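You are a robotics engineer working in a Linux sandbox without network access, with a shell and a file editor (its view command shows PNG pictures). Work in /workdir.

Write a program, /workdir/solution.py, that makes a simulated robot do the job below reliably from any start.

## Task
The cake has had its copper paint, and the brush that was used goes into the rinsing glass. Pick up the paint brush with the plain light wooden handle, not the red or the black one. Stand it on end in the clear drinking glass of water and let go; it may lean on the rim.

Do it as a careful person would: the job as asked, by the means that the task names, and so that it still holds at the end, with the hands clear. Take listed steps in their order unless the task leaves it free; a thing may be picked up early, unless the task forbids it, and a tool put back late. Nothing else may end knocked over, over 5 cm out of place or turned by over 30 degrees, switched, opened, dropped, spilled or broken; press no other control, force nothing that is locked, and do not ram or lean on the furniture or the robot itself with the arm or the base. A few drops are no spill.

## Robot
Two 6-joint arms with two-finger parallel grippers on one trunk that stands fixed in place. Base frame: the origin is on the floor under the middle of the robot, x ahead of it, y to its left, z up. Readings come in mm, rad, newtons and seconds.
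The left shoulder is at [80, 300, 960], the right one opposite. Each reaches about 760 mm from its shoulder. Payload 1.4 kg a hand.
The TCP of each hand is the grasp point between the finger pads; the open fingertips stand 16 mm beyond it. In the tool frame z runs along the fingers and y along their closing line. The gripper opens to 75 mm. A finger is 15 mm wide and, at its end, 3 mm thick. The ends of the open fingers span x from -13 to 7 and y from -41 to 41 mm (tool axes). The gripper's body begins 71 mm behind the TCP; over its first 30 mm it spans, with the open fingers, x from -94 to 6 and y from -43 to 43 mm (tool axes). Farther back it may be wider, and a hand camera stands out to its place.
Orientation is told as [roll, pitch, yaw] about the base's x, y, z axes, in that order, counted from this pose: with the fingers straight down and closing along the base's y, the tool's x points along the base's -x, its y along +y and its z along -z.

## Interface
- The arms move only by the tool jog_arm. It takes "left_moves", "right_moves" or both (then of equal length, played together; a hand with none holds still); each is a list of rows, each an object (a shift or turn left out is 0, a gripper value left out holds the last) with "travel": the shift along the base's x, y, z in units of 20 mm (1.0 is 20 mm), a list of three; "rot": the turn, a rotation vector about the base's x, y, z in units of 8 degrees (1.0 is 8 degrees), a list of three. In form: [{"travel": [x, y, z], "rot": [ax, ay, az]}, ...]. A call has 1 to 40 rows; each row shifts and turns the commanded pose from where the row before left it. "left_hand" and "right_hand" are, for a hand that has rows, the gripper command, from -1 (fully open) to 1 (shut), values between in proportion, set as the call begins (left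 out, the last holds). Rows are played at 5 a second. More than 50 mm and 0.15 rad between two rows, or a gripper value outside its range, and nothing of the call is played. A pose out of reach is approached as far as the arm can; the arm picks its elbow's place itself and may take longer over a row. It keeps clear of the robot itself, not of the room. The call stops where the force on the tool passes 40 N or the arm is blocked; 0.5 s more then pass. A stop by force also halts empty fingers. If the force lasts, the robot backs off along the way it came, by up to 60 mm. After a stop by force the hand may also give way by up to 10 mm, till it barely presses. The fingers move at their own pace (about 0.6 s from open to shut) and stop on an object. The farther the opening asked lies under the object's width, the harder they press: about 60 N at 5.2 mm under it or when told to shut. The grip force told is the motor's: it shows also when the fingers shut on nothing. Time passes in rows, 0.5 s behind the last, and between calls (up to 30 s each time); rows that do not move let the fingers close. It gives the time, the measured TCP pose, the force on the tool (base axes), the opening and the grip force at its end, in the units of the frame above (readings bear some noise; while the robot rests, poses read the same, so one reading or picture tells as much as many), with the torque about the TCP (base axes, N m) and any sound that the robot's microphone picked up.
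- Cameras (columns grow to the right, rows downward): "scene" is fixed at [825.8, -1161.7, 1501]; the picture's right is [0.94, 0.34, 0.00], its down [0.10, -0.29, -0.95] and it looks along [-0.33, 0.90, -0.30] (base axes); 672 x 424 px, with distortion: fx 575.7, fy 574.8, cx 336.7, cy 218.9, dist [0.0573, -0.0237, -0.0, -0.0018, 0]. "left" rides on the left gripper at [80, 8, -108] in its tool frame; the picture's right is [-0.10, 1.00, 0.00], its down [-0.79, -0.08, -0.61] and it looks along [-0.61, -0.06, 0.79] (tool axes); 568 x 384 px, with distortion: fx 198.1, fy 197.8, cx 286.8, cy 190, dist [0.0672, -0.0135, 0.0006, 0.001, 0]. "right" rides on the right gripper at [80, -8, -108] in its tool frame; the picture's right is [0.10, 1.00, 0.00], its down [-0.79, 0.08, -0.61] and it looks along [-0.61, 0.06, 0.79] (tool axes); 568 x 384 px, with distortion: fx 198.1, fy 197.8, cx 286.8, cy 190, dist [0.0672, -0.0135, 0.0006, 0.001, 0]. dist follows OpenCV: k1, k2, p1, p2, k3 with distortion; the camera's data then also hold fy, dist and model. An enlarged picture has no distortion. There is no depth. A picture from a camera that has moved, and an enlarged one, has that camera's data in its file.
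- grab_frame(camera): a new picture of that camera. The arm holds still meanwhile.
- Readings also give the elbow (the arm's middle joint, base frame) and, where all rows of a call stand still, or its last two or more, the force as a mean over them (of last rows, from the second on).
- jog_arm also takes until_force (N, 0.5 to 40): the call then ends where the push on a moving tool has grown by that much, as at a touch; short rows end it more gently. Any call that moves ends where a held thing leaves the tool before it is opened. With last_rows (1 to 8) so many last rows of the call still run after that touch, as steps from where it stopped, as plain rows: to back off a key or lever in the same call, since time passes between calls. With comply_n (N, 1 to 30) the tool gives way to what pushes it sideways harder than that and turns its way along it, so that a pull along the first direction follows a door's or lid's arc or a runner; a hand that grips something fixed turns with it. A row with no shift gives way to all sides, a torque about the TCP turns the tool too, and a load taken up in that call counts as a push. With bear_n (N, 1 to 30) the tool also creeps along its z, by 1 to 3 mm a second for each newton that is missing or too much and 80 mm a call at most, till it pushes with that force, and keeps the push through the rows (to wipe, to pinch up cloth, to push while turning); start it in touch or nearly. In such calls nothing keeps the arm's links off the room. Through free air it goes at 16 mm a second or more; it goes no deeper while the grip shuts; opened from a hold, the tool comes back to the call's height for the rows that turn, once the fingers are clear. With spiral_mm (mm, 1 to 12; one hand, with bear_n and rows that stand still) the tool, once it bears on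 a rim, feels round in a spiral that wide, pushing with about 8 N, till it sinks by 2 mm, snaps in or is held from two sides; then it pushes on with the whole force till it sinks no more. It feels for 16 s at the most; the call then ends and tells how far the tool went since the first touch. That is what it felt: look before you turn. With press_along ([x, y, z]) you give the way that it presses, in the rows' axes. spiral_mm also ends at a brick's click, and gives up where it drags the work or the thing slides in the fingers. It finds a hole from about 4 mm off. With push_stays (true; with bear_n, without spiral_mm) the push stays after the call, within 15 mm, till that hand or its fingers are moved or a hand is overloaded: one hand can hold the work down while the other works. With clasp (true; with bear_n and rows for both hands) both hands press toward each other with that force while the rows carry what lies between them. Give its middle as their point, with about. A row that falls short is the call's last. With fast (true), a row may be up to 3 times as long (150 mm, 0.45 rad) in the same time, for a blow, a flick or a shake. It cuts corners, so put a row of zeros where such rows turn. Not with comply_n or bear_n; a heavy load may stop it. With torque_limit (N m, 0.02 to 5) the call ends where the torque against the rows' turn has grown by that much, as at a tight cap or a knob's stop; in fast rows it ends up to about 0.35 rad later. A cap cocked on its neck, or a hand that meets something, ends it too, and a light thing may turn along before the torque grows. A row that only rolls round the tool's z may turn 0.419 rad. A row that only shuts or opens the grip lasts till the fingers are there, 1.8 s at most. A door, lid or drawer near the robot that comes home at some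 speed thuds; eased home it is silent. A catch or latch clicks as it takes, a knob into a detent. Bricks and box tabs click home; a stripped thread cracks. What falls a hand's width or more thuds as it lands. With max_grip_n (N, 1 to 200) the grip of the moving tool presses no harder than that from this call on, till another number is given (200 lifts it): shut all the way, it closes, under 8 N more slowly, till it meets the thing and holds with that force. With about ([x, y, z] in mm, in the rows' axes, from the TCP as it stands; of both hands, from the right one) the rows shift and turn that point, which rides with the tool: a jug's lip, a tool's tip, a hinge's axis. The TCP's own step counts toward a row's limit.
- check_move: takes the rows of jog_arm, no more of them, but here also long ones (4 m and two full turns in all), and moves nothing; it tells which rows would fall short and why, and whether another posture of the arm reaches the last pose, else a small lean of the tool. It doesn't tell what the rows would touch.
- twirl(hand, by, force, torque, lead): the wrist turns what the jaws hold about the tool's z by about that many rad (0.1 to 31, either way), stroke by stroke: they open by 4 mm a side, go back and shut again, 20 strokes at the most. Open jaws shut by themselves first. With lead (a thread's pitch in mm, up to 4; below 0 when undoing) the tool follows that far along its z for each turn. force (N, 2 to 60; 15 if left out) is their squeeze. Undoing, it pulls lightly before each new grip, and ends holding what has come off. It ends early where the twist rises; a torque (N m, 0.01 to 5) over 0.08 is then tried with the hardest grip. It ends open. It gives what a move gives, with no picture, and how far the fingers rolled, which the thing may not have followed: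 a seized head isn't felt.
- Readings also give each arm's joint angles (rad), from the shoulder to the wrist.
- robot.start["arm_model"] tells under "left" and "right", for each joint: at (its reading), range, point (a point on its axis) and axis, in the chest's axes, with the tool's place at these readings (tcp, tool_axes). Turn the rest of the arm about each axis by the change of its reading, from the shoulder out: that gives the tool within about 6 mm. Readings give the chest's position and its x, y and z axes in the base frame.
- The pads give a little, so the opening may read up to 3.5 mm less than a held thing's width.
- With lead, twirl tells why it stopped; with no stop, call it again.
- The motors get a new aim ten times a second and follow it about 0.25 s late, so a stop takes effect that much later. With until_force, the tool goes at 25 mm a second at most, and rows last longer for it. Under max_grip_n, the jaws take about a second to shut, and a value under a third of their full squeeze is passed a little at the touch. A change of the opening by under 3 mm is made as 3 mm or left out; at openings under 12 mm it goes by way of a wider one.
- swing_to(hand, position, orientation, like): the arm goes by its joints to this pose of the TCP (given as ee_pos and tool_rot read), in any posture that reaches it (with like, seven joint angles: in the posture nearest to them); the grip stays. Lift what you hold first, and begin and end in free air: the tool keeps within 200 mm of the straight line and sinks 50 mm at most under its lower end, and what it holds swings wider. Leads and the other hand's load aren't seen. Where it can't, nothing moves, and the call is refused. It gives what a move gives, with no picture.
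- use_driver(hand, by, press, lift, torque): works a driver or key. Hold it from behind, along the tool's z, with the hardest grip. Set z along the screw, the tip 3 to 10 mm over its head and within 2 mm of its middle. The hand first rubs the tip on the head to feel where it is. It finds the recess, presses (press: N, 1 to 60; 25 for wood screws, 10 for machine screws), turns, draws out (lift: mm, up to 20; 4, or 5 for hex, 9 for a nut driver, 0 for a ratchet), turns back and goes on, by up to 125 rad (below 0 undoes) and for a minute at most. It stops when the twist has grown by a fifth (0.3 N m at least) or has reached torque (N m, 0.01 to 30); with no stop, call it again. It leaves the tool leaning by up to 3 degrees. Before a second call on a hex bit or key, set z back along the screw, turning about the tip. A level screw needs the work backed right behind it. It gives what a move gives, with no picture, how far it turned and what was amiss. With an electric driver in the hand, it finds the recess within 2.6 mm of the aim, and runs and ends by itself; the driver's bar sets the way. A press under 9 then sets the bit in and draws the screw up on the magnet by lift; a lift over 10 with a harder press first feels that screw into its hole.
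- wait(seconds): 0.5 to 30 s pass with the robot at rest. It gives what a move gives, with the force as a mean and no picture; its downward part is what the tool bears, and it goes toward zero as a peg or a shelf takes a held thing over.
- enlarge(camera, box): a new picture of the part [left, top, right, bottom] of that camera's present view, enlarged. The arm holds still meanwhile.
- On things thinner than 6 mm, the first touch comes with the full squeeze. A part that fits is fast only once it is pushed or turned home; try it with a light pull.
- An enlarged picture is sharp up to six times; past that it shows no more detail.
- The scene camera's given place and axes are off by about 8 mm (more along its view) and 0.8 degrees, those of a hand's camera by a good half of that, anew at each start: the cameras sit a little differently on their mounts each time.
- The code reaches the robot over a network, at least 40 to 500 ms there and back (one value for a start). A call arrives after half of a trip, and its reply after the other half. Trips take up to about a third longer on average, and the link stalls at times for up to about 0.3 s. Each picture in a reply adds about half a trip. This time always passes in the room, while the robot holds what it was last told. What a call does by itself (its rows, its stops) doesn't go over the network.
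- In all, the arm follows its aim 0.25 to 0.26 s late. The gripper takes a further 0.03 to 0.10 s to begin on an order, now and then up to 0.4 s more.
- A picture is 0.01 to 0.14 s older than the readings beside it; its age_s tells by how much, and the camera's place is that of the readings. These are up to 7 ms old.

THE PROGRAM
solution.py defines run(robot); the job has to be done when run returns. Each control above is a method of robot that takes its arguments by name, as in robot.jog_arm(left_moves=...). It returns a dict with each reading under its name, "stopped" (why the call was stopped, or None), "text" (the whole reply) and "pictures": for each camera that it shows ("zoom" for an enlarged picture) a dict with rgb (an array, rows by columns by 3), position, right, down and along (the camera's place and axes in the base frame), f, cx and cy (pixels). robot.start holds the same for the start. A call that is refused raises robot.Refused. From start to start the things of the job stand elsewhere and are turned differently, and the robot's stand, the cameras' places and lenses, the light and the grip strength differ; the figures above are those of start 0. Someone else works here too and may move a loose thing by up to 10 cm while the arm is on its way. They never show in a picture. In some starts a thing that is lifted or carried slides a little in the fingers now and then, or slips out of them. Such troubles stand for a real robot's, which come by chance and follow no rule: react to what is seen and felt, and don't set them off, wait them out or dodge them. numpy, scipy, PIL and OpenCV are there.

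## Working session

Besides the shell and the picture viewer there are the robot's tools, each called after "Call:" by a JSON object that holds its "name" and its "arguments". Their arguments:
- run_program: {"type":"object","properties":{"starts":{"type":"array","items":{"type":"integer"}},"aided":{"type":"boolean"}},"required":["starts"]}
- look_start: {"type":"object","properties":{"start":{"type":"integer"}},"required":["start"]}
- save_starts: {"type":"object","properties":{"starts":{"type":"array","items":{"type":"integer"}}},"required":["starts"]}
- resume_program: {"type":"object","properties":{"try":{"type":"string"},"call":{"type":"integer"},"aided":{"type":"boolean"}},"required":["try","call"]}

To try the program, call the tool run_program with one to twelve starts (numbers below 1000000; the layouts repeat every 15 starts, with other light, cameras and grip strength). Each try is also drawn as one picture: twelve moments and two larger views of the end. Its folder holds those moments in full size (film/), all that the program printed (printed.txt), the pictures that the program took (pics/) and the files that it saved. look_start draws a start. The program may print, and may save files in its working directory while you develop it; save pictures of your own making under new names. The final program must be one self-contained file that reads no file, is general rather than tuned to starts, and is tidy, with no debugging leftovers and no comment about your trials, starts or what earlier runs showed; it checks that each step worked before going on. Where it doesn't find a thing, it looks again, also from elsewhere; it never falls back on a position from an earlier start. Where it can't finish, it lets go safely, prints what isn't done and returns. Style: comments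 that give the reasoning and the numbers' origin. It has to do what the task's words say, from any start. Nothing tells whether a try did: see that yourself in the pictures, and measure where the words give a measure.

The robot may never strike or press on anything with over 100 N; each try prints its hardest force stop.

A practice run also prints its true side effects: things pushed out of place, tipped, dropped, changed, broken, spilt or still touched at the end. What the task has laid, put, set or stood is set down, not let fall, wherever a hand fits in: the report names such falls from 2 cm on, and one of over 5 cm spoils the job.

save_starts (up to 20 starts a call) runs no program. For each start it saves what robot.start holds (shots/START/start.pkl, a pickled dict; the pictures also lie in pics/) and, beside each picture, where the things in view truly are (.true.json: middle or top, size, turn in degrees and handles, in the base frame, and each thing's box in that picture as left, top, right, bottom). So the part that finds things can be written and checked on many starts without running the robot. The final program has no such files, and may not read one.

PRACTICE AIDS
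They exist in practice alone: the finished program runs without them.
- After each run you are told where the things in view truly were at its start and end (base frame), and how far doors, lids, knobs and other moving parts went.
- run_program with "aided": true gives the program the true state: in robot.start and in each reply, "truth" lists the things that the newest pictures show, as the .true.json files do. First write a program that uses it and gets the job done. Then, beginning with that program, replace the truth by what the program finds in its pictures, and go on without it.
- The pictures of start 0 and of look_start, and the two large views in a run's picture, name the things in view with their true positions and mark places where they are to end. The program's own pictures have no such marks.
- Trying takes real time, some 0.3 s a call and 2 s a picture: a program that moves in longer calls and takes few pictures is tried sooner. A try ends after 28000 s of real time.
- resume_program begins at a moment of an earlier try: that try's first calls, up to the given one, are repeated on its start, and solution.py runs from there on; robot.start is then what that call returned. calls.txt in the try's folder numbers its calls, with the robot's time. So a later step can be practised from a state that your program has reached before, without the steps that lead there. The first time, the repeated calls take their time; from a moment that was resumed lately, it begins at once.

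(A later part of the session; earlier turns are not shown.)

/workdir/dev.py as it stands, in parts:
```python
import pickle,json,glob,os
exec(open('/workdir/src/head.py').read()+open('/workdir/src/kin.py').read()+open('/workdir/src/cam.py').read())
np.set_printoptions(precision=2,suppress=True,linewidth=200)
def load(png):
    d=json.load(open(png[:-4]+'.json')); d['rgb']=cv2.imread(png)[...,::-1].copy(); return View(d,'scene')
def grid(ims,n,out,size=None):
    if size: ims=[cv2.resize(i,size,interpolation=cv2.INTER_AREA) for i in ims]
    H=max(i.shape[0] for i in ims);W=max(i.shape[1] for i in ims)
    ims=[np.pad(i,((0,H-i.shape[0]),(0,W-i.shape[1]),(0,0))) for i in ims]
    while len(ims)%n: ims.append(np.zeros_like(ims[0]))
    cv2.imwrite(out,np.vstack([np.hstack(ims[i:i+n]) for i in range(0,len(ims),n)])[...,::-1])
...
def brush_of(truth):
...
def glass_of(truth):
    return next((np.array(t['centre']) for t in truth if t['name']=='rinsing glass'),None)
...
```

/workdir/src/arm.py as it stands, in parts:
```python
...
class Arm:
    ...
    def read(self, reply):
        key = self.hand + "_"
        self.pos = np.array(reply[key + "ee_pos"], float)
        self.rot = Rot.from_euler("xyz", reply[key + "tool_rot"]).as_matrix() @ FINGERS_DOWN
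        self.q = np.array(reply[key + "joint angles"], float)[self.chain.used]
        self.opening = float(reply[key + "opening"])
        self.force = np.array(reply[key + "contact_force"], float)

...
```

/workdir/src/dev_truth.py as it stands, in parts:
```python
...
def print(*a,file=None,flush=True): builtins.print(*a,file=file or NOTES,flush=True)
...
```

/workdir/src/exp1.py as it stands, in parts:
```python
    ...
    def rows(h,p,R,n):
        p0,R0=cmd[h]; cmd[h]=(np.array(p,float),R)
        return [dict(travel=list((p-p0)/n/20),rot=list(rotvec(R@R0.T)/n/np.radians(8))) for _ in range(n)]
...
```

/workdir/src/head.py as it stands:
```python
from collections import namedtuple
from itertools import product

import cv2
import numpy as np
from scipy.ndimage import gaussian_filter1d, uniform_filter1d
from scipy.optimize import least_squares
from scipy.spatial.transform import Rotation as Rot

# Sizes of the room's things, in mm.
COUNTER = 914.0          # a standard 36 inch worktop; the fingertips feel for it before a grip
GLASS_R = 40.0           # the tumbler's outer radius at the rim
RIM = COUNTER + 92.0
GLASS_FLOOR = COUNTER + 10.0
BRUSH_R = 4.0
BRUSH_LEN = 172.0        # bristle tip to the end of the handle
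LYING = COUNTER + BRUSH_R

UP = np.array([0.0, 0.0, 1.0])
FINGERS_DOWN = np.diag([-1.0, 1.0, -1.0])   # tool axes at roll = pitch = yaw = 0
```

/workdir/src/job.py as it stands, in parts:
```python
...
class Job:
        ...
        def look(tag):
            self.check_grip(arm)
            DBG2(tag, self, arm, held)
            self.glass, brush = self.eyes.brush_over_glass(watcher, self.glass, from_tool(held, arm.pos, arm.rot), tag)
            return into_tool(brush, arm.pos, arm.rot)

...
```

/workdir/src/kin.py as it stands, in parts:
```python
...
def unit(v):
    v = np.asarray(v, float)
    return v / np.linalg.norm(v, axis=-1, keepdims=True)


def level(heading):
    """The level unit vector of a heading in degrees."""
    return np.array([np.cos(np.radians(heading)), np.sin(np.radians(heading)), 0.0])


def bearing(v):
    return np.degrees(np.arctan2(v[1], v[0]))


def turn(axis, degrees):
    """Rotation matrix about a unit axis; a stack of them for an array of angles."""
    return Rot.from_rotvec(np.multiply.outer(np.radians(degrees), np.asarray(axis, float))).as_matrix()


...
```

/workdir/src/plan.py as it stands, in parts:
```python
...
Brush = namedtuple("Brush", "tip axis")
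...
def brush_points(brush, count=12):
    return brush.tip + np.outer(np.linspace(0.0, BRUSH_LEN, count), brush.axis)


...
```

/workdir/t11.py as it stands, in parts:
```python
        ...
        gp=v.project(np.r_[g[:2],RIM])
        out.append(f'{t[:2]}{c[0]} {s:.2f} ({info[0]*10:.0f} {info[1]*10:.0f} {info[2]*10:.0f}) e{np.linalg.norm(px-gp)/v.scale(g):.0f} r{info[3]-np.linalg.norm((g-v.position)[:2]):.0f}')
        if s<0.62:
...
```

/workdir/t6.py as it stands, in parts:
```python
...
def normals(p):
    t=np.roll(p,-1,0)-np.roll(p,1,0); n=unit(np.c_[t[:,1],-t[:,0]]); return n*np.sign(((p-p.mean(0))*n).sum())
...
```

View /workdir/pics/a.png

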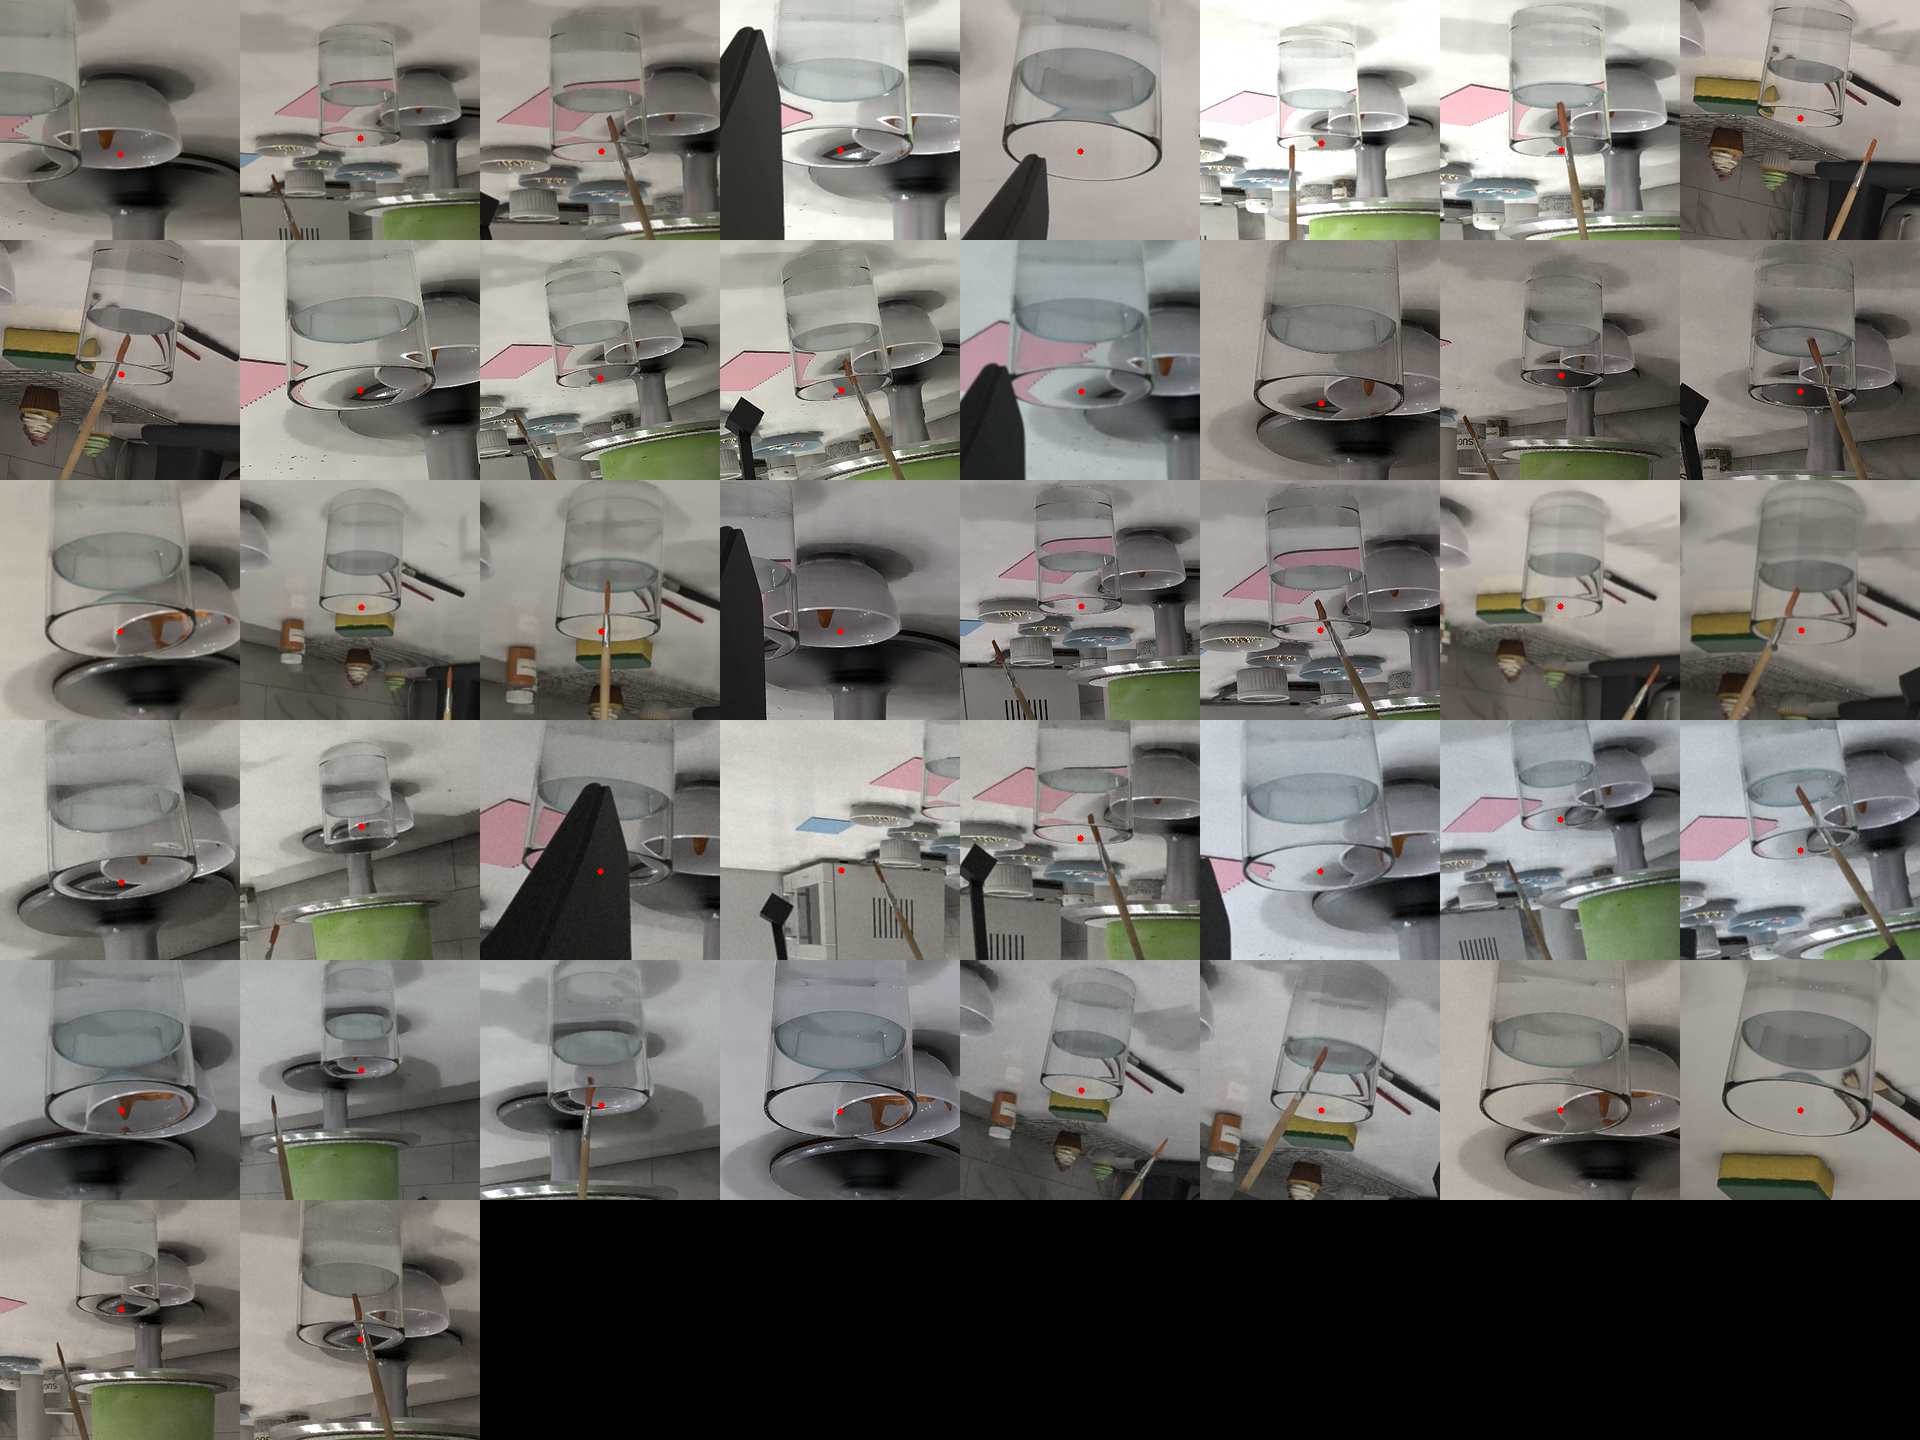

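```bash
cd /workdir; cat > src/cam.py <<'E'


# ---------------------------------------------------------------- pictures

class View:
    """A picture with its camera's pose and lens; whole is the view that it was enlarged from."""

    def __init__(self, picture, camera, whole=None):
        self.camera = camera
        rgb = np.asarray(picture["rgb"], np.float32)
        self.size = np.array(rgb.shape[1::-1])
        self.position = np.array(picture["position"], float)
        axes = np.array([picture["right"], picture["down"], picture["along"]], float).T
        self.axes = Rot.from_matrix(axes).as_matrix()
        self.f = np.array([picture["f"], picture.get("fy") or picture["f"]], float)
        self.centre = np.array([picture["cx"], picture["cy"]], float)
        dist = picture.get("dist")
        self.dist = np.zeros(5) if dist is None else np.array(dist, float)
        # How far the true pose may be from the given one (mm, degrees), by the data sheet:
        # about 8 mm and 0.8 degrees in all for the scene, 2 to 6 degrees for a hand.
        self.doubt = np.repeat((6.0, 0.6) if camera == "scene" else (7.0, 2.5), 3)

        # Ratios of the colour channels don't change with the light. The room is mostly white
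        # and grey, so the brighter half of the whole picture gives the camera's cast.
        logs = np.log(cv2.GaussianBlur(rgb, (0, 0), 0.7) + 10.0)
        self.light = logs.mean(2)
        ratios = logs[..., :2] - logs[..., 1:]
        self.cast = whole.cast if whole else np.median(ratios[self.light >= np.median(self.light)], 0)
        self.red, self.yellow = (ratios[..., i] - self.cast[i] for i in (0, 1))
        # The robot's black parts have under a third of the counter's light.
        self.dark = whole.dark if whole else np.percentile(self.light, 85) - 1.1

    def project(self, points, fix=None):
        """Pixels of base-frame points, far outside the picture for those behind the lens.

        fix corrects the camera's pose: a shift in mm and a rotation vector in degrees.
        """
        position, axes = self.position, self.axes
        if fix is not None:
            position, axes = position + fix[:3], turn(fix[3:], 1.0) @ axes
        local = (np.asarray(points, float) - position) @ axes
        depth = np.maximum(local[..., 2], 1e-3)
        x, y = local[..., 0] / depth, local[..., 1] / depth
        r2 = np.minimum(x * x + y * y, 4.0)   # the lens polynomial folds back beyond the corners
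        k1, k2, p1, p2, k3 = self.dist
        gain = 1.0 + r2 * (k1 + r2 * (k2 + r2 * k3))
        u = x * gain + 2 * p1 * x * y + p2 * (r2 + 2 * x * x)
        v = y * gain + 2 * p2 * x * y + p1 * (r2 + 2 * y * y)
        pixels = np.stack([u, v], -1) * self.f + self.centre
        return np.where(local[..., 2:] > 10.0, np.clip(pixels, -9999.0, 9999.0), -9999.0)

    def scale(self, point):
        """Pixels a millimetre at a point."""
        return self.f[0] / np.linalg.norm(point - self.position)

    def shows(self, pixels):
        return np.all((pixels >= 1.0) & (pixels <= self.size - 2.0), -1)

    def box(self, points, pad):
        """The part of the picture that holds the points with pad mm round them, or None."""
        points = np.asarray(points, float)
        pad += 2.5 * np.radians(self.doubt[3]) * np.linalg.norm(points[0] - self.position)
        pixels = self.project(points)
        reach = pad * self.f[0] / np.maximum((points - self.position) @ self.axes[:, 2:], 50.0)
        low = np.maximum((pixels - reach).min(0), 0.0)
        high = np.minimum((pixels + reach).max(0), self.size)
        return [int(v) for v in (*low, *high)] if (high - low).min() > 20 else None


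def sample(image, pixels):
    """The image's values at a two-dimensional array of pixels."""
    return cv2.remap(image, pixels.astype(np.float32), None, cv2.INTER_LINEAR,
                     borderMode=cv2.BORDER_REPLICATE)


def smooth(image, sigma):
    return cv2.GaussianBlur(image, (0, 0), max(sigma, 0.1))


def sheet(origin, along, across, reach, width, step=1.0):
    """A grid of points round the origin: rows run along, columns across, step mm apart."""
    a, b = (np.arange(-round(half / step), round(half / step) + 1) * step for half in (reach, width))
    return origin + a[:, None, None] * along + b[None, :, None] * across
E
cat > src/glass.py <<'E'


# ---------------------------------------------------------------- finding the glass

def sight_angles(points):
    """Azimuth and elevation (rad) of points given relative to the camera."""
    return np.stack([np.arctan2(points[..., 1], points[..., 0]),
                     np.arctan2(points[..., 2], np.hypot(points[..., 0], points[..., 1]))], -1)


def sight_line(azimuth, elevation):
    return np.stack(np.broadcast_arrays(np.cos(azimuth) * np.cos(elevation),
                                        np.sin(azimuth) * np.cos(elevation), np.sin(elevation)), -1)


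def glass_outline(distance, eye_height, roll):
    """The rim and the water's edge of a glass this far off, for a camera rolled by so many degrees.

    Each comes as sight angles from the rim's middle, with the outward normals.
    """
    middle = sight_angles(np.array([distance, 0.0, RIM - eye_height]))
    squeeze = np.array([np.cos(middle[1]), 1.0])   # an azimuth's arc shrinks off the horizon
    loops = []
    for radius, z, count in ((LIP_R, RIM, 28), (WATER_R, WATER, 20)):
        a = np.linspace(0.0, 2 * np.pi, count, endpoint=False)
        ring = np.c_[distance + radius * np.cos(a), radius * np.sin(a), np.full(count, z - eye_height)]
        loop = ((sight_angles(ring) - middle) * squeeze) @ turn(UP, roll)[:2, :2]
        normal = unit((np.roll(loop, -1, 0) - np.roll(loop, 1, 0))[:, ::-1] * (1.0, -1.0))
        normal *= np.sign(np.sum(normal * (loop - loop.mean(0))))
        loops += [loop / squeeze, normal / squeeze]
    return loops


def within(value, full, last):
    """1 from full on, below 0 for the wrong sign, and falling again beyond last."""
    return np.clip(np.minimum(value / full, 3.0 - 2.0 * value / last), -0.5, 1.0)


def match_glass(view, centre, reach, rolls=(0.0,)):
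    """The best match of the glass within reach mm of centre, as (score up to 1, its rim's middle).

    Clear glass shows as a thin dark rim, and below it the water's surface, darker than its
    surroundings and slightly teal. In a panorama about the upright these look the same at every
    azimuth, so one template serves for each distance. It may sit as much too high or too low
    as the camera may be tilted.
    """
    offset = np.r_[centre[:2], RIM] - view.position
    middle, span = np.hypot(*offset[:2]), np.linalg.norm(offset)
    slack = np.radians(3.0 * view.doubt[3])
    cell = max(0.9 / span, 0.7 / view.f[0])    # rad; a millimetre where the pixels allow it
    gap = max(2.8 / span, 1.8 / view.f[0])     # rad; just clear of a line's blur
    near, far = max(middle - reach, 0.45 * middle), middle + reach
    border = 70.0 / near
    half = np.arcsin(min(reach / middle, 0.9)) + slack + border
    azimuths = np.arctan2(offset[1], offset[0]) + np.arange(-half, half, cell)
    elevations = np.arange(np.arctan2(offset[2], near) - slack - border,
                           np.arctan2(offset[2], far) + slack + border, cell)
    lines = sight_line(azimuths[None, :], elevations[:, None])
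    pixels = view.project(view.position + span * lines)
    light = sample(smooth(view.light, 0.5 * cell * view.f[0]), pixels)
    tint = sample(smooth(-view.red - view.yellow / 2, cell * view.f[0]), pixels)
    clear = view.shows(pixels) & (light > view.dark)

    best = (0.0, centre)
    for distance, roll in product(np.exp(np.arange(np.log(near), np.log(far), 0.03)), rolls):
        rim, off_rim, water, off_water = glass_outline(distance, view.position[2], roll)
        elevation = np.arctan2(offset[2], distance)
        top, bottom = (int((elevation + side * slack - elevations[0]) / cell) for side in (-1, 1))
        left, right = int(border / cell), len(azimuths) - int(border / cell)

        def at(image, probes):
            return np.array([image[top + j:bottom + j, left + i:right + i]
                             for i, j in np.round(probes / cell).astype(int)])

        line = np.minimum(at(light, rim + gap * off_rim), at(light, rim - gap * off_rim)) - at(light, rim)
        step = at(light, water + 0.7 * gap * off_water) - at(light, water - 0.7 * gap * off_water)
        teal = at(tint, water - gap * off_water) - at(tint, water + 1.5 * gap * off_water)
        score = (0.5 * np.clip(line / 0.06, -0.3, 1.0).mean(0) + 0.25 * within(step, 0.05, 0.4).mean(0)
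                 + 0.25 * within(teal, 0.04, 0.17).mean(0)) * at(clear, water - gap * off_water).mean(0)
        j, i = np.unravel_index(score.argmax(), score.shape)
        if score[j, i] > best[0]:
            best = (score[j, i], view.position + np.hypot(distance, offset[2]) * lines[top + j, left + i])
    return best
E
cat > src/brush.py <<'E'


# ---------------------------------------------------------------- finding the brush

# A point of the brush as one camera has it: mm from the tip, a point on the sight line,
# and whether a landmark there pins it lengthwise.
Mark = namedtuple("Mark", "station point pinned")


def warmth(view):
    """About 0.25 on light wood, more on copper; near 0 on red, black, green, steel and white."""
    return np.maximum(np.minimum(1.5 * view.red, view.yellow), 0.0)


def lying_guesses(view, centre, reach):
    """The three best thin wood-coloured streaks on the counter, as brushes either way round."""
    warm = warmth(view)
    size = 2 * int(np.clip(9.0 * view.scale(centre), 4, 20)) + 1
    thin = cv2.morphologyEx(warm, cv2.MORPH_TOPHAT, np.ones((size, size), np.uint8))
    thin = np.maximum(2.0 * thin - warm, 0.0)   # leaves out the grain of a wooden floor
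    step = 3.0
    points = sheet(np.r_[centre[:2], LYING], level(0), level(90), reach, reach, step)
    pixels = view.project(points)
    streak = sample(np.clip(np.minimum(thin / 0.08, 4.0 - warm / 0.1), 0.0, 1.0), pixels) * view.shows(pixels)
    headings = np.arange(0, 180, 4)
    layers = []
    for heading in headings:
        kernel = np.zeros((41, 41), np.float32)
        end = np.round(level(heading)[1::-1] * 55.0 / step * 16).astype(int)   # the wood's length
        cv2.line(kernel, (320 - end).tolist(), (320 + end).tolist(), 1.0, shift=4)
        layers.append(cv2.filter2D(streak, -1, kernel / kernel.sum(), borderType=cv2.BORDER_CONSTANT))
    # A streak fits one heading far better than the others; the smear of a tall thing doesn't.
    score, guesses = np.max(layers, 0) - np.mean(layers, 0), []
    while len(guesses) < 3 and score.max() > 0.2:
        i, j = np.unravel_index(score.argmax(), score.shape)
        axis = level(headings[np.argmax([layer[i, j] for layer in layers])])
        guesses.append(Brush(points[i, j] - BRUSH_LEN / 2 * axis, axis))
        score[np.linalg.norm(points - points[i, j], axis=-1) < 90.0] = 0.0
    return guesses


def ridge(strip):
    """How far a band as wide as the handle stands above both its sides; strips run down the rows."""
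    band = uniform_filter1d(strip, 5, axis=1)
    return band - np.maximum(np.roll(band, 10, 1), np.roll(band, -10, 1))


def warm_line(view, warm, guess, shift, swing):
    """A strip of points, 25 mm wide, along the strongest warm line near the guess.

    It lies in the plane through the guess that best faces the camera.
    """
    middle = guess.tip + BRUSH_LEN / 2 * guess.axis
    across = unit(np.cross(guess.axis, middle - view.position))
    best = (-1.0, None)
    for angle in np.radians(np.arange(-swing, swing + 0.1, 1.0)):
        c, s = np.cos(angle), np.sin(angle)
        points = sheet(middle, c * guess.axis + s * across, c * across - s * guess.axis,
                       0.7 * BRUSH_LEN + shift, shift + 12)
        pixels = view.project(points)
        line = np.maximum(ridge(sample(warm, pixels)), 0.0) * view.shows(pixels)
        score = uniform_filter1d(line / (line + 0.25), int(BRUSH_LEN), axis=0, mode="constant").max(0)[12:-12]
        if score.max() > best[0]:
            best = (score.max(), points[:, score.argmax():score.argmax() + 25])
    return best[1]


def trace_brush(view, guess, shift, swing, stranger=False):
    """Marks of the brush within shift mm and swing degrees of the guess, or None.

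    Its bands tell where it lies along the line: copper bristles, a bare ferrule, then wood.
    A stranger may lie either way round, and has to show all three.
    """
    warm = smooth(warmth(view), 0.6 * view.scale(guess.tip))
    strip = warm_line(view, warm, guess, shift, swing)
    pixels = view.project(strip)
    wood, red = (ridge(sample(image, pixels))[:, 12] for image in (warm, np.maximum(view.red, 0.0)))
    seen = view.shows(pixels[:, 12]) & ((sample(view.light, pixels)[:, 12] > view.dark) | (wood > 0.1))
    tone = min(np.sort(wood * seen)[-25], 0.22)
    if tone < 0.1:
        return None
    wood = np.clip(wood / tone, 0.0, 1.0) - 0.45
    copper = np.clip(red / tone - 1.0, -0.3, 0.7)   # the paint is over twice as red as the wood

    # Try every place and foreshortening; what the fingers hide counts neither way.
    sums = np.c_[np.zeros(3), np.cumsum([wood * seen, copper * seen, seen], 1)]
    start, scale = np.meshgrid(np.arange(-60.0, len(wood) + 60.0), np.exp(np.arange(-0.7, 0.55, 0.015)))
    if stranger:
        start, scale = np.vstack([start, start]), np.vstack([scale, -scale])

    def band(first, last):
        """The sums of wood, copper and visible length between two stations."""
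        a, b = (np.array([np.interp(start + scale * station, np.arange(len(row)), row) for row in sums])
                for station in (first, last))
        return (b - a) * np.sign(scale)

    bristles, handle = band(0.0, BRISTLE_END), band(COLLAR, BRUSH_LEN)
    fit = bristles[0] + bristles[1] + handle[0] - 15.0 * np.log(np.abs(scale)) ** 2
    start, scale = start.flat[fit.argmax()], scale.flat[fit.argmax()]
    bristles, ferrule, handle = (band(*ends) / abs(scale) for ends in
                                 ((0.0, BRISTLE_END), (BRISTLE_END, COLLAR), (COLLAR, BRUSH_LEN)))
    INFO(tone=tone, scale=scale, bristles=bristles, ferrule=ferrule, handle=handle)
    if handle[2] < 25.0 or handle[0] < 0.25 * handle[2] or ferrule[0] > 3.0:
        return None
    if stranger and (bristles[1] < 5.0 or handle[2] < 60.0 or handle[1] > 0.2 * handle[2]):
        return None
    step = strip[1, 12] - strip[0, 12]
    marks = [Mark(station, strip[0, 12] + (start + scale * station - 0.5) * step,
                  band(station - 6.0, station + 6.0)[2] > 11.0 * abs(scale))
             for station in (0.0, COLLAR, BRUSH_LEN)]
    return marks if any(mark.pinned for mark in marks) else None


def on_counter(view, marks):
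    """The lying brush that one camera's marks stand for."""
    rays = np.array([mark.point - view.position for mark in marks])
    points = view.position + rays * (LYING - view.position[2]) / rays[:, 2:]
    axis = unit(points[-1] - points[0])
    tips = [point - mark.station * axis for point, mark in zip(points, marks) if mark.pinned]
    return Brush(np.mean(tips, 0), axis)
E
cat > src/eyes.py <<'E'


# ---------------------------------------------------------------- putting views together

# What one camera saw: a point on the sight line through the rim's middle, and the brush's marks.
Sighting = namedtuple("Sighting", "view rim marks")
Scene = namedtuple("Scene", "glass brush fixes")


def locate(sightings, glass, brush, lying=False, pinch=None):
    """Fit glass, brush and the cameras' errors to the sightings; None if they disagree.

    A camera's error shifts glass and brush alike in its picture, so the one's place against the
    other comes out to a few millimetres. pinch is a point that the brush passes through.
    """
    def misses(x):
        centre, tip, axis = np.r_[x[:2], RIM], x[2:5], unit(x[5:8])
        out = [(x[:2] - glass[:2]) / 200.0, (tip - brush.tip) / 100.0, (x[5:8] - brush.axis) / 0.6]
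        if lying:
            out.append([tip[2] - LYING, axis[2] * BRUSH_LEN])
        if pinch is not None:
            out.append(np.cross(pinch - tip, axis) / 6.0)
        for (view, rim, marks), fix in zip(sightings, x[8:].reshape(-1, 6)):
            out.append(fix / view.doubt)
            eye, spin = view.position + fix[:3], turn(fix[3:], 1.0)
            if rim is not None:
                out.append(np.cross(spin @ unit(rim - view.position), centre - eye) / 1.5)
            for mark in marks or ():
                ray = spin @ unit(mark.point - view.position)
                aside = unit(np.cross(ray, axis))
                miss = tip + mark.station * axis - eye
                out.append([miss @ aside / 1.2, miss @ np.cross(aside, ray) / (2.5 if mark.pinned else 25.0)])
        return np.concatenate(out)

    first = np.r_[glass[:2], brush.tip, brush.axis, np.zeros(6 * len(sightings))]
    fit = least_squares(misses, first, x_scale="jac", max_nfev=60)
    INFO(chi=2 * fit.cost, fixes=fit.x[8:])
    if 2 * fit.cost > 25.0 + 8.0 * len(sightings):   # several times what chance would leave
        return None
    return Scene(np.r_[fit.x[:2], RIM], Brush(fit.x[2:5], unit(fit.x[5:8])), fit.x[8:].reshape(-1, 6))


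def spread(places, target):
    """The widest angle (degrees) at which the sight lines from these places cross."""
    rays = unit(np.reshape(places, (-1, 3)) - target)
    return np.degrees(np.arccos(np.abs(rays @ rays.T).min(initial=1.0).clip(0.0, 1.0)))


def bare_counter(sightings, scene):
    """A function that tells how far some points are from anything but bare counter.

    Each view counts what is dark or coloured as taken, the drop beyond the edge included.
    The middle one of their answers is used, since an arm may hide a part from one of them.
    """
    middle = scene.brush.tip + BRUSH_LEN / 2 * scene.brush.axis
    step, reach = 4.0, 360.0
    points = sheet(np.r_[middle[:2], COUNTER], level(0), level(90), reach, reach, step)
    from_brush = np.linalg.norm(points[:, :, None] - brush_points(scene.brush, 20), axis=-1).min(-1)
    maps = []
    for sighting, fix in zip(sightings, scene.fixes):
        view = sighting.view
        pixels = view.project(points, fix)
        light, red, yellow = (sample(image, pixels) for image in (view.light, view.red, view.yellow))
        plain = np.percentile(light[from_brush < 100.0], 60)
        bare = view.shows(pixels) & (light > plain - 0.3) & (np.abs(red) < 0.08) & (np.abs(yellow) < 0.12)
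        bare = np.pad(bare | (from_brush < 24.0), 1).astype(np.uint8)
        maps.append(step * cv2.distanceTransform(bare, cv2.DIST_L2, 3)[1:-1, 1:-1])
    distance = np.sort(maps, 0)[len(maps) // 2]

    def room(places):
        cells = np.clip(np.round((places - points[0, 0])[:, :2] / step).astype(int), 0, len(distance) - 1)
        return distance[cells[:, 0], cells[:, 1]].min()

    INFO(room=distance, maps=maps, corner=points[0, 0])
    return room


class Eyes:
    """Takes the pictures: the whole view first, then enlarged parts for a sharp look."""

    WORKSPACE = (np.array([580.0, 0.0, COUNTER]), 400.0)   # middle and reach of the arms' counter

    def __init__(self, robot):
        self.robot = robot

    def grab(self, camera):
        return View(self.robot.grab_frame(camera=camera)["pictures"][camera], camera)

    def zoom(self, view, points, pad):
        box = view.box(points, pad)
        if box is None:
            return view
        return View(self.robot.enlarge(camera=view.camera, box=box)["pictures"]["zoom"], view.camera, view)

    def rim(self, view, expected):
        """The rim's middle as this camera has it, or None; it may have been moved."""
        for reach in (30.0, 150.0) if expected is not None else (self.WORKSPACE[1],):
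            centre = self.WORKSPACE[0] if expected is None else expected
            if reach > 30.0:
                centre = match_glass(view, centre, reach)[1]
            close = self.zoom(view, [centre, centre - 45.0 * UP], 55.0)
            score, rim = match_glass(close, centre, 45.0, view.doubt[3] * np.array([-1.3, 0.0, 1.3]))
            if score > 0.55:   # a bowl or a plate reaches 0.4
                return rim
        return None

    def lying(self, view, expected):
        """Marks of the wooden brush on the counter, or None."""
        region = self.WORKSPACE if expected is None else (expected.tip + BRUSH_LEN / 2 * expected.axis, 170.0)
        for guess in lying_guesses(view, *region):
            marks = trace_brush(self.zoom(view, brush_points(guess, 2), 20.0), guess, 45.0, 12.0, stranger=True)
            if marks:
                return marks
        return None

    def survey(self, cameras, glass):
        """Sightings of the glass and the lying brush, with first guesses of where they are."""
        sightings, brush = [], None
        for camera in cameras:
            view = self.grab(camera)
            rim, marks = self.rim(view, glass), self.lying(view, brush)
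            glass = rim if glass is None else glass
            brush = on_counter(view, marks) if brush is None and marks else brush
            sightings.append(Sighting(view, rim, marks))
        return sightings, glass, brush

    def upright(self, camera, glass, brush, swing):
        """A sighting of the glass together with the brush in or over it, or None."""
        view = self.grab(camera)
        rim = self.rim(view, glass)
        if rim is None:
            return None
        marks = trace_brush(self.zoom(view, brush_points(brush, 2), 45.0), brush, 60.0, swing)
        return Sighting(view, rim, marks) if marks else None

    def below(self, hand, brush):
        """The lying brush as the hovering hand's own camera has it, or None.

        That camera shares the hand's errors, so this is the place to send the hand to.
        """
        view = self.grab(hand)
        marks = trace_brush(view, brush, 40.0, 16.0)
        return on_counter(view, marks) if marks else None
E
python3 - <<'E'
s=open('/workdir/src/head.py').read()
s=s.replace("from scipy.ndimage import gaussian_filter1d, uniform_filter1d","from scipy.ndimage import uniform_filter1d")
s=s.replace('''GLASS_FLOOR = COUNTER + 10.0
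''','''LIP_R = 39.3             # the middle of the dark line that the rim makes
WATER, WATER_R = COUNTER + 52.5, 35.0   # the water's surface
GLASS_FLOOR = COUNTER + 10.0
''')
s=s.replace('''LYING =''','''BRISTLE_END, COLLAR = 22.0, 52.0   # from the tip to the two ends of the ferrule
LYING =''')
open('/workdir/src/head.py','w').write(s)
s=open('/workdir/dev.py').read()
s+='''
LAST={}
def INFO(**k): LAST.update(k)
for f in ('glass','brush','eyes'): exec(open(f'/workdir/src/{f}.py').read())
'''
open('/workdir/dev.py','w').write(s)
E
cat > t12.py <<'E'
exec(open('dev.py').read())
import time
np.set_printoptions(precision=0)
ims=[]
for d,L in logs():
    t0=time.time(); S=[]; glass=None; brush=None; txt=''
    for n in (6,0,3):
        t,c,p,tr,e=L[n]; assert t=='survey',t
        v=View(p,c); g=glass_of(tr); b=brush_of(tr); zb=View(L[n+1][2],c,v); zg=View(L[n+2][2],c,v)
        s0,centre=match_glass(v,Eyes.WORKSPACE[0],400) if glass is None else (0,glass)
        s,rim=match_glass(zg,centre,45,v.doubt[3]*np.array([-1.3,0,1.3]))
        if s<0.55: rim=None
        glass=rim if glass is None else glass
        marks=None
        region=Eyes.WORKSPACE if brush is None else (brush.tip+86*brush.axis,170)
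        for k,guess in enumerate(lying_guesses(v,*region)):
            marks=trace_brush(zb,guess,45,12,True)
            if marks: break
        if brush is None and marks: brush=on_counter(v,marks)
        txt+=f"{c[0]} g{s:.2f} b{k if marks else 'X'} "
        S.append(Sighting(v,rim,marks))
    sc=locate(S,glass,brush,lying=True)
    print(d[9:],txt,'chi %.0f'%LAST['chi'],*((sc.glass[:2]-g[:2],(sc.brush.tip-b.tip)[:2],'%.1f'%(bearing(sc.brush.axis)-bearing(b.axis))) if sc else ()),LAST['bristles'],LAST['ferrule'],LAST['handle'],f'{time.time()-t0:.1f}s')
    if sc:
        bare_counter(S,sc); r=LAST['room']
        im=np.dstack([np.clip(m*4,0,255) for m in LAST['maps']]).astype(np.uint8); im2=np.dstack([np.clip(r*4,0,255)]*3).astype(np.uint8)
        edge=355 if int(d[9:]) in (1,3,7,10) else 305
        i=int((edge-LAST['corner'][0])/4); im2[i,:]=(255,0,0)
        ims+=[im[::-1,::-1],im2[::-1,::-1]]
grid(ims,10,'pics/a.png')
E
python3 t12.py
```

```text
2 s g0.92 b0 l g0.41 b0 r g0.87 b0  chi 2 [5. 9.] [ 6. 13.] -0.8 [11. 13. 22.] [-7. -9. 30.] [ 55. -36. 120.] 1.5s
1 s g0.90 b0 l g0.53 b0 r g0.78 b0  chi 6 [ 1. -9.] [ 4. -7.] -0.4 [10. 12. 22.] [-6. -9. 30.] [ 55. -36. 120.] 1.3s
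10 s g0.90 b1 l g0.73 b0 r g0.78 b0  chi 5 [ 4. -2.] [ 5. -3.] 1.0 [10. 11. 22.] [-5. -9. 30.] [ 57. -36. 120.] 1.5s
3 s g0.90 bX l g0.70 b0 r g0.89 b0  chi 7 [-4.  3.] [-6. -3.] 0.3 [12. 15. 22.] [-7. -9. 30.] [ 53. -36. 120.] 1.8s
6 s g0.92 b0 l g0.61 b0 r g0.82 b0  chi 1 [ 0. -4.] [-1. -9.] 0.8 [ 8.  9. 22.] [-3. -9. 30.] [ 59. -36. 120.] 1.6s
0 s g0.79 b0 l g0.62 b0 r g0.89 b0  chi 13 [ 6. -1.] [5. 1.] 0.0 [12. 15. 22.] [-8. -9. 30.] [ 54. -36. 120.] 1.1s
11 s g0.83 b0 l g0.59 b0 r g0.84 b0  chi 5 [5. 3.] [5. 3.] 0.7 [11. 13. 22.] [-8. -9. 30.] [ 56. -36. 120.] 1.3s
12 s g0.98 b0 l g0.32 b0 r g0.84 b0  chi 5 [9. 3.] [4. 4.] 0.6 [12. 15. 22.] [-9. -9. 30.] [ 51. -30. 102.] 1.1s
13 s g0.89 b0 l g0.64 b0 r g0.77 b0  chi 4 [-4. -4.] [-5. -7.] 0.3 [ 9. 11. 22.] [-6. -9. 30.] [ 57. -36. 120.] 1.3s
14 s g0.94 b0 l g0.59 b0 r g0.93 b0  chi 14 [-8.  3.] [-8.  4.] -0.1 [10. 11. 22.] [-5. -9. 30.] [ 59. -36. 120.] 1.5s
4 s g0.86 b0 l g0.42 b0 r g0.97 b0  chi 10 [-2. -3.] [ 1. -5.] 0.1 [12. 15. 22.] [-7. -8. 30.] [ 58. -35. 120.] 1.3s
5 s g0.88 b0 l g0.71 b0 r g0.89 b0  chi 4 [-2.  9.] [ 1. -2.] 2.4 [12. 14. 22.] [-8. -9. 30.] [ 55. -36. 120.] 1.1s
7 s g0.81 b0 l g0.63 b0 r g0.80 b0  chi 18 [-4. -8.] [-2. -5.] 0.2 [11. 13. 22.] [-8. -9. 30.] [ 55. -36. 120.] 1.4s
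8 s g0.92 b0 l g0.66 b0 r g0.92 b0  chi 6 [5. 4.] [5. 4.] -0.6 [12. 14. 22.] [-8. -8. 30.] [ 56. -36. 120.] 1.2s
9 s g0.90 b0 l g0.71 b0 r g0.87 b0  chi 10 [ 7. -5.] [ 5. -2.] -0.8 [12. 15. 22.] [-8. -9. 30.] [ 59. -36. 120.] 1.4s
```

View /workdir/pics/a.png

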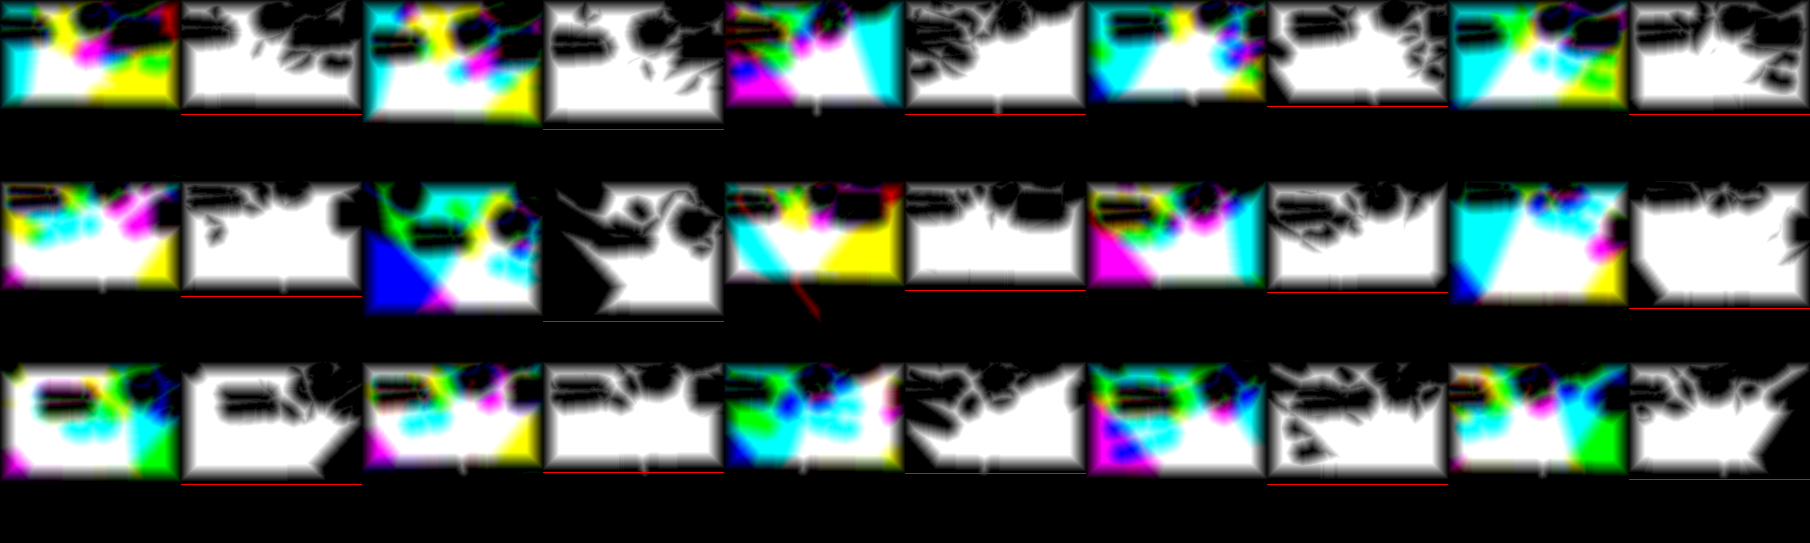

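```bash
cd /workdir; cat > t13.py <<'E'
exec(open('dev.py').read())
import time
np.set_printoptions(precision=0)
P=[]
for d,L in logs():
    for t,c,p,tr,e in L:
        if t=='survey_b_z':
            v=View(p,c); b=brush_of(tr)
            if abs(unit(b.tip-v.position)@b.axis)>0.45: continue
            m=trace_brush(v,b,60,12,True)
            if not m or not all(x.pinned for x in m): continue
            s=np.arange(-10,186,.5); pts=m[0].point+np.outer(s/172,m[2].point-m[0].point); px=v.project(pts)[None]
            w=sample(warmth(v),px)[0]; r=sample(v.red,px)[0]
            e=[s[(w>0.17)&(s<15)].min(), s[(w>0.17)&(s<38)].max(), s[(w>0.1)&(s>40)].min(), s[(w>0.1)].max()]
            P.append((np.array(e)-e[0])/(e[3]-e[0])*172)
print(np.round(np.median(P,0),1).tolist(),np.std(P,0),len(P))
for d,L in logs():
    out=[]
    for t,c,p,tr,e in L:
        if t=='below':
            v=View(p,c); b=brush_of(tr); m=trace_brush(v,b,40,16)
            if not m: out.append('X'); continue
            s=on_counter(v,m); dlt=s.tip+138*s.axis-b.tip-138*b.axis
            out.append(f"{dlt@b.axis:.0f},{dlt@np.cross(UP,b.axis):.0f} {(bearing(s.axis)-bearing(b.axis)+180)%360-180:.0f}° "+''.join('-P'[int(x.pinned)] for x in m)+f" s{LAST['scale']:.2f}")
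    print(d[9:],' | '.join(out))
for d,L in logs():
    out=[]
    for tag in ('standoff','entry','half','end'):
        S=[]; txt=''
        for n,(t,c,p,tr,e) in enumerate(L):
            if t==tag and L[n+1][0]==tag+'_z':
                v=View(p,c); z=View(L[n+1][2],c,v); g=glass_of(tr); b=brush_of(tr) if brush_of(tr) else b; guess=Brush(*e['brush'])
                if tag=='end': guess=Brush(np.r_[g[:2],GLASS_FLOOR],UP)
                s,rim=match_glass(z,g,45,v.doubt[3]*np.array([-1.3,0,1.3])); m=trace_brush(z,guess,60,50 if tag=='end' else 30)
                txt+=f"{s:.1f}"[1:]+(''.join('-P'[int(x.pinned)] for x in m) if m else 'XXX')
                if m and s>0.4: S.append(Sighting(z,rim,m))
        if len(S)==2:
            sc=locate(S,g,guess,pinch=None if tag=='end' else guess.tip+138*guess.axis)
            txt+=f" c{LAST['chi']:.0f} "+(f"{(sc.brush.tip-sc.glass)-(b.tip-np.r_[g[:2],RIM])} {np.degrees(np.arccos(min(1,sc.brush.axis@b.axis))):.0f}°" if sc else '')
        out.append(txt)
    print(d[9:],' | '.join(out))
E
python3 t13.py
```

```text
[0.0, 19.6, 46.7, 172.0] [0. 1. 1. 0.] 18
2 -6,-5 1° --P s1.01 | -4,-4 1° --P s0.99
1 -5,1 5° --P s1.01 | -4,7 3° -PP s1.08 | -1,7 3° -PP s1.10
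10 1,-2 -1° PPP s0.95 | 4,-1 -0° PP- s0.95 | -2,-1 -0° -PP s0.99 | -3,-2 -0° -PP s0.99
3 -11,-2 -1° -PP s1.01 | -10,-1 -1° --P s1.01
6 8,0 1° -PP s1.01 | 9,-1 0° -PP s1.01
0 -3,0 -3° --P s1.05 | -1,0 -3° --P s1.05
11 5,-1 -3° PPP s0.92 | 5,-2 -3° PPP s0.92 | 0,1 -2° -PP s1.01 | -3,0 -3° -PP s0.99
12 4,4 -0° --P s1.05 | 3,3 -0° --P s1.05
13 -5,-0 -0° --P s1.05 | -4,1 -1° --P s0.99
14 5,-2 -2° -PP s1.02 | 5,-1 -2° -PP s1.02
4 8,2 2° -PP s1.08 | 9,3 2° -PP s1.10
5 5,-1 1° -PP s1.02 | 5,-2 1° -PP s1.02
7 X | -3,-10 -1° -P- s1.10 | -5,-7 -1° -P- s1.10
8 -5,-7 -3° PPP s0.96 | -4,-4 -3° --P s1.01 | -3,-3 -2° --P s1.01
9 -5,-2 -5° --P s0.98 | -6,-4 -5° --P s1.01 | -6,-1 -5° --P s0.98 | -6,-1 -5° --P s1.01
2 .7PPP.9PPP c2 [ 0. -1. -2.] 4° | .6PPP.9-PP c1 [ 0. -1.  0.] 5° | .6PPP.9PPP c2 [-3.  5. -0.] 7° | .6PP-.7PPP c3 [-5. 12.  3.] 7°
1 .5PPP.9PPP c5 [1. 2. 0.] 2° | .5PPP.9PPP c3 [-1. -1. -0.] 3° | .5PPP.8PPP c4 [-1.  3.  2.] 5° | .5PPP.7PPP c5 [-3.  6.  3.] 4°
10 .6PPP.9PPP c2 [-1. -2.  2.] 1° | .6PPP.9PPP c3 [ 0. -0. -1.] 0° | .6PPP.9PPP c4 [-4.  1. -0.] 2° | .7PPP.7PPP c68 
3 .5PPP.9PPP c4 [ 1. -1.  3.] 3° | .5PPP.9PPP c2 [1. 4. 1.] 3° | .5PPP.8PPP c2 [-1. -2. -1.] 4° | .5PPP.7PPP c8 [-6. -5.  1.] 2°
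6 .0PPP.9PPP c2 [-0. -1. -2.] 3° | .9PPP.9PPP c1 [ 1.  2. -0.] 3° | .9PPP.9PPP c1 [-1. -2. -1.] 3° | .7PPP.7PPP c3 [-3. -1.  1.] 2°
0 .4PPP.8PPP | .4PPP.8PPP c7 [-1. -3.  0.] 2° | .5PPP.8PPP c4 [-0.  4. -0.] 3° | .5PPP.7PPP c5 [-2.  7. -2.] 3°
11 .7-P-.8PPP c2 [ 3.  5. -1.] 1° | .7PPP.8PPP c2 [ 0.  1. -1.] 1° | .6XXX.7PPP | .6PPP.7PPP c4 [ 6.  1. -3.] 4°
12 .6PPP.9PP- c6 [-0. -1. -1.] 0° | .6PPP.9PP- c4 [ 0. -0. -0.] 2° | .6PPP.9PP- c17 [-2. -0. -1.] 2° | .5PPP.7PPP c2 [-1.  2.  1.] 1°
13 .7-PP.8PPP c4 [-2.  1. -2.] 3° | .7PPP.9PP- c2 [-1.  2. -1.] 3° | .7PPP.9PPP c1 [-2.  1. -1.] 3° | .6PPP.7PPP c3 [-7. -2.  2.] 4°
14 .3PP-.9PPP |  |  | 
4 .6PPP.9PPP c4 [ 0.  1. -1.] 4° | .6PPP.9PP- c4 [-1. -4.  2.] 3° | .6PPP.8PPP c4 [1. 4. 1.] 5° | .5PPP.7PPP c8 [-0.  1. -0.] 1°
5 .6PPP.9PPP c5 [ 1. -2. -0.] 4° | .6-PP.9PPP c3 [-1.  2. -1.] 5° | .5PPP.8PPP c1 [-3. -4. -0.] 7° | .4PPP.7PPP c3 [ -2. -10.   3.] 7°
7 .5-P-.9PPP c9 [-0. -3. -5.] 1° | .5-PP.9PPP c6 [-1. -2. -4.] 4° | .5PPP.9PPP c6 [-0.  3. -0.] 5° | .5-P-.8-PP c4 [-2.  4. -2.] 3°
8 .7PP-.9PPP c10 [ 0. -3.  4.] 3° | .7-PP.9PPP c3 [ 0. -0.  1.] 1° | .6PPP.8PPP c3 [-2.  8. -1.] 3° | .6PPP.8PPP c19 [-0. -0. -3.] 0°
9 .5PP-.8PPP c13 [-1. -2.  0.] 1° | .6-PP.9PPP c6 [-0. -2.  0.] 1° | .6PPP.9PPP c7 [-4.  1.  1.] 3° | .5PPP.8PPP c12 [-6.  2.  1.] 2°
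```

```bash
cd /workdir; sed -i 's/BRISTLE_END, COLLAR = 22.0, 52.0/BRISTLE_END, COLLAR = 20.0, 47.0/' src/head.py; cat > t14.py <<'E'
exec(open('dev.py').read())
np.set_printoptions(precision=0)
from collections import defaultdict
A=defaultdict(list)
for n in range(15):
    T={}
    for f in glob.glob(f'shots/{n}/pics/*.true.json'):
        for t in json.load(open(f))['things']: T[t['name']]=t
    g=np.array(T['rinsing glass']['centre'])
    for k,t in T.items():
        if 'centre' in t and 'size' in t and t['centre'][2]>914: A[k].append(np.r_[t['centre'],np.array(t['centre'][:2])-g[:2],t['size']])
for k,a in A.items():
    a=np.array(a); print(k,len(a),a.min(0)[:5],a.max(0)[:5],np.median(a,0)[5:])
print(pickle.load(open('shots/0/start.pkl','rb'))['arm_model']['left']['range'])
for n in range(20): print(np.array(pickle.load(open(f'shots/{n}/start.pkl','rb'))['pictures']['scene']['position']),end=' ')
E
python3 t14.py
```

```text
wooden paint brush 15 [ 372. -237.  918. -246.  -85.] [508. 211. 918. -72. 181.] [150.   9.   8.]
rinsing glass 15 [ 560. -193.  960.    0.    0.] [709. 162. 960.   0.   0.] [80. 78. 92.]
wide black brush 13 [614.  46. 919.  54. 239.] [674. 401. 919.  54. 239.] [155.  16.  10.]
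pink icing comb 15 [ 630. -450.  915.  -79. -512.] [ 680. -350.  915.   70. -207.] [158.  82.   2.]
fine red brush 13 [656.  55. 917.  96. 248.] [716. 410. 917.  96. 248.] [150.   6.   6.]
small paint bowl 2 [ 728. -204.  937.  118.  -70.] [ 728. -180.  937.  118.  -70.] [90. 87. 46.]
[[-2.58309, 3.01942], [-1.53589, 2.05949], [0.0, 0.0], [0.03491, 3.05433], [-1.53589, 1.53589], [0.03491, 3.10669], [-2.05949, 2.05949]]
[  826. -1162.  1501.] [ 735.  790. 1231.] [ 584.  744. 1263.] [ 851.  682. 1285.] [ 516. -907. 1340.] [  646. -1179.  1533.] [ 787.  651. 1286.] [ 695.  751. 1329.] [ 789. -836. 1258.] [ 641. -856. 1396.] [ 732. -754. 1284.] [ 750.  696. 1344.] [-566. -757. 1446.] [ 492. -865. 1438.] [ 814.  698. 1440.] [  695. -1169.  1593.] [ 646. -804. 1268.] [  358. -1279.  1332.] [ 703.  759. 1286.] [ 367. -905. 1376.] 
```

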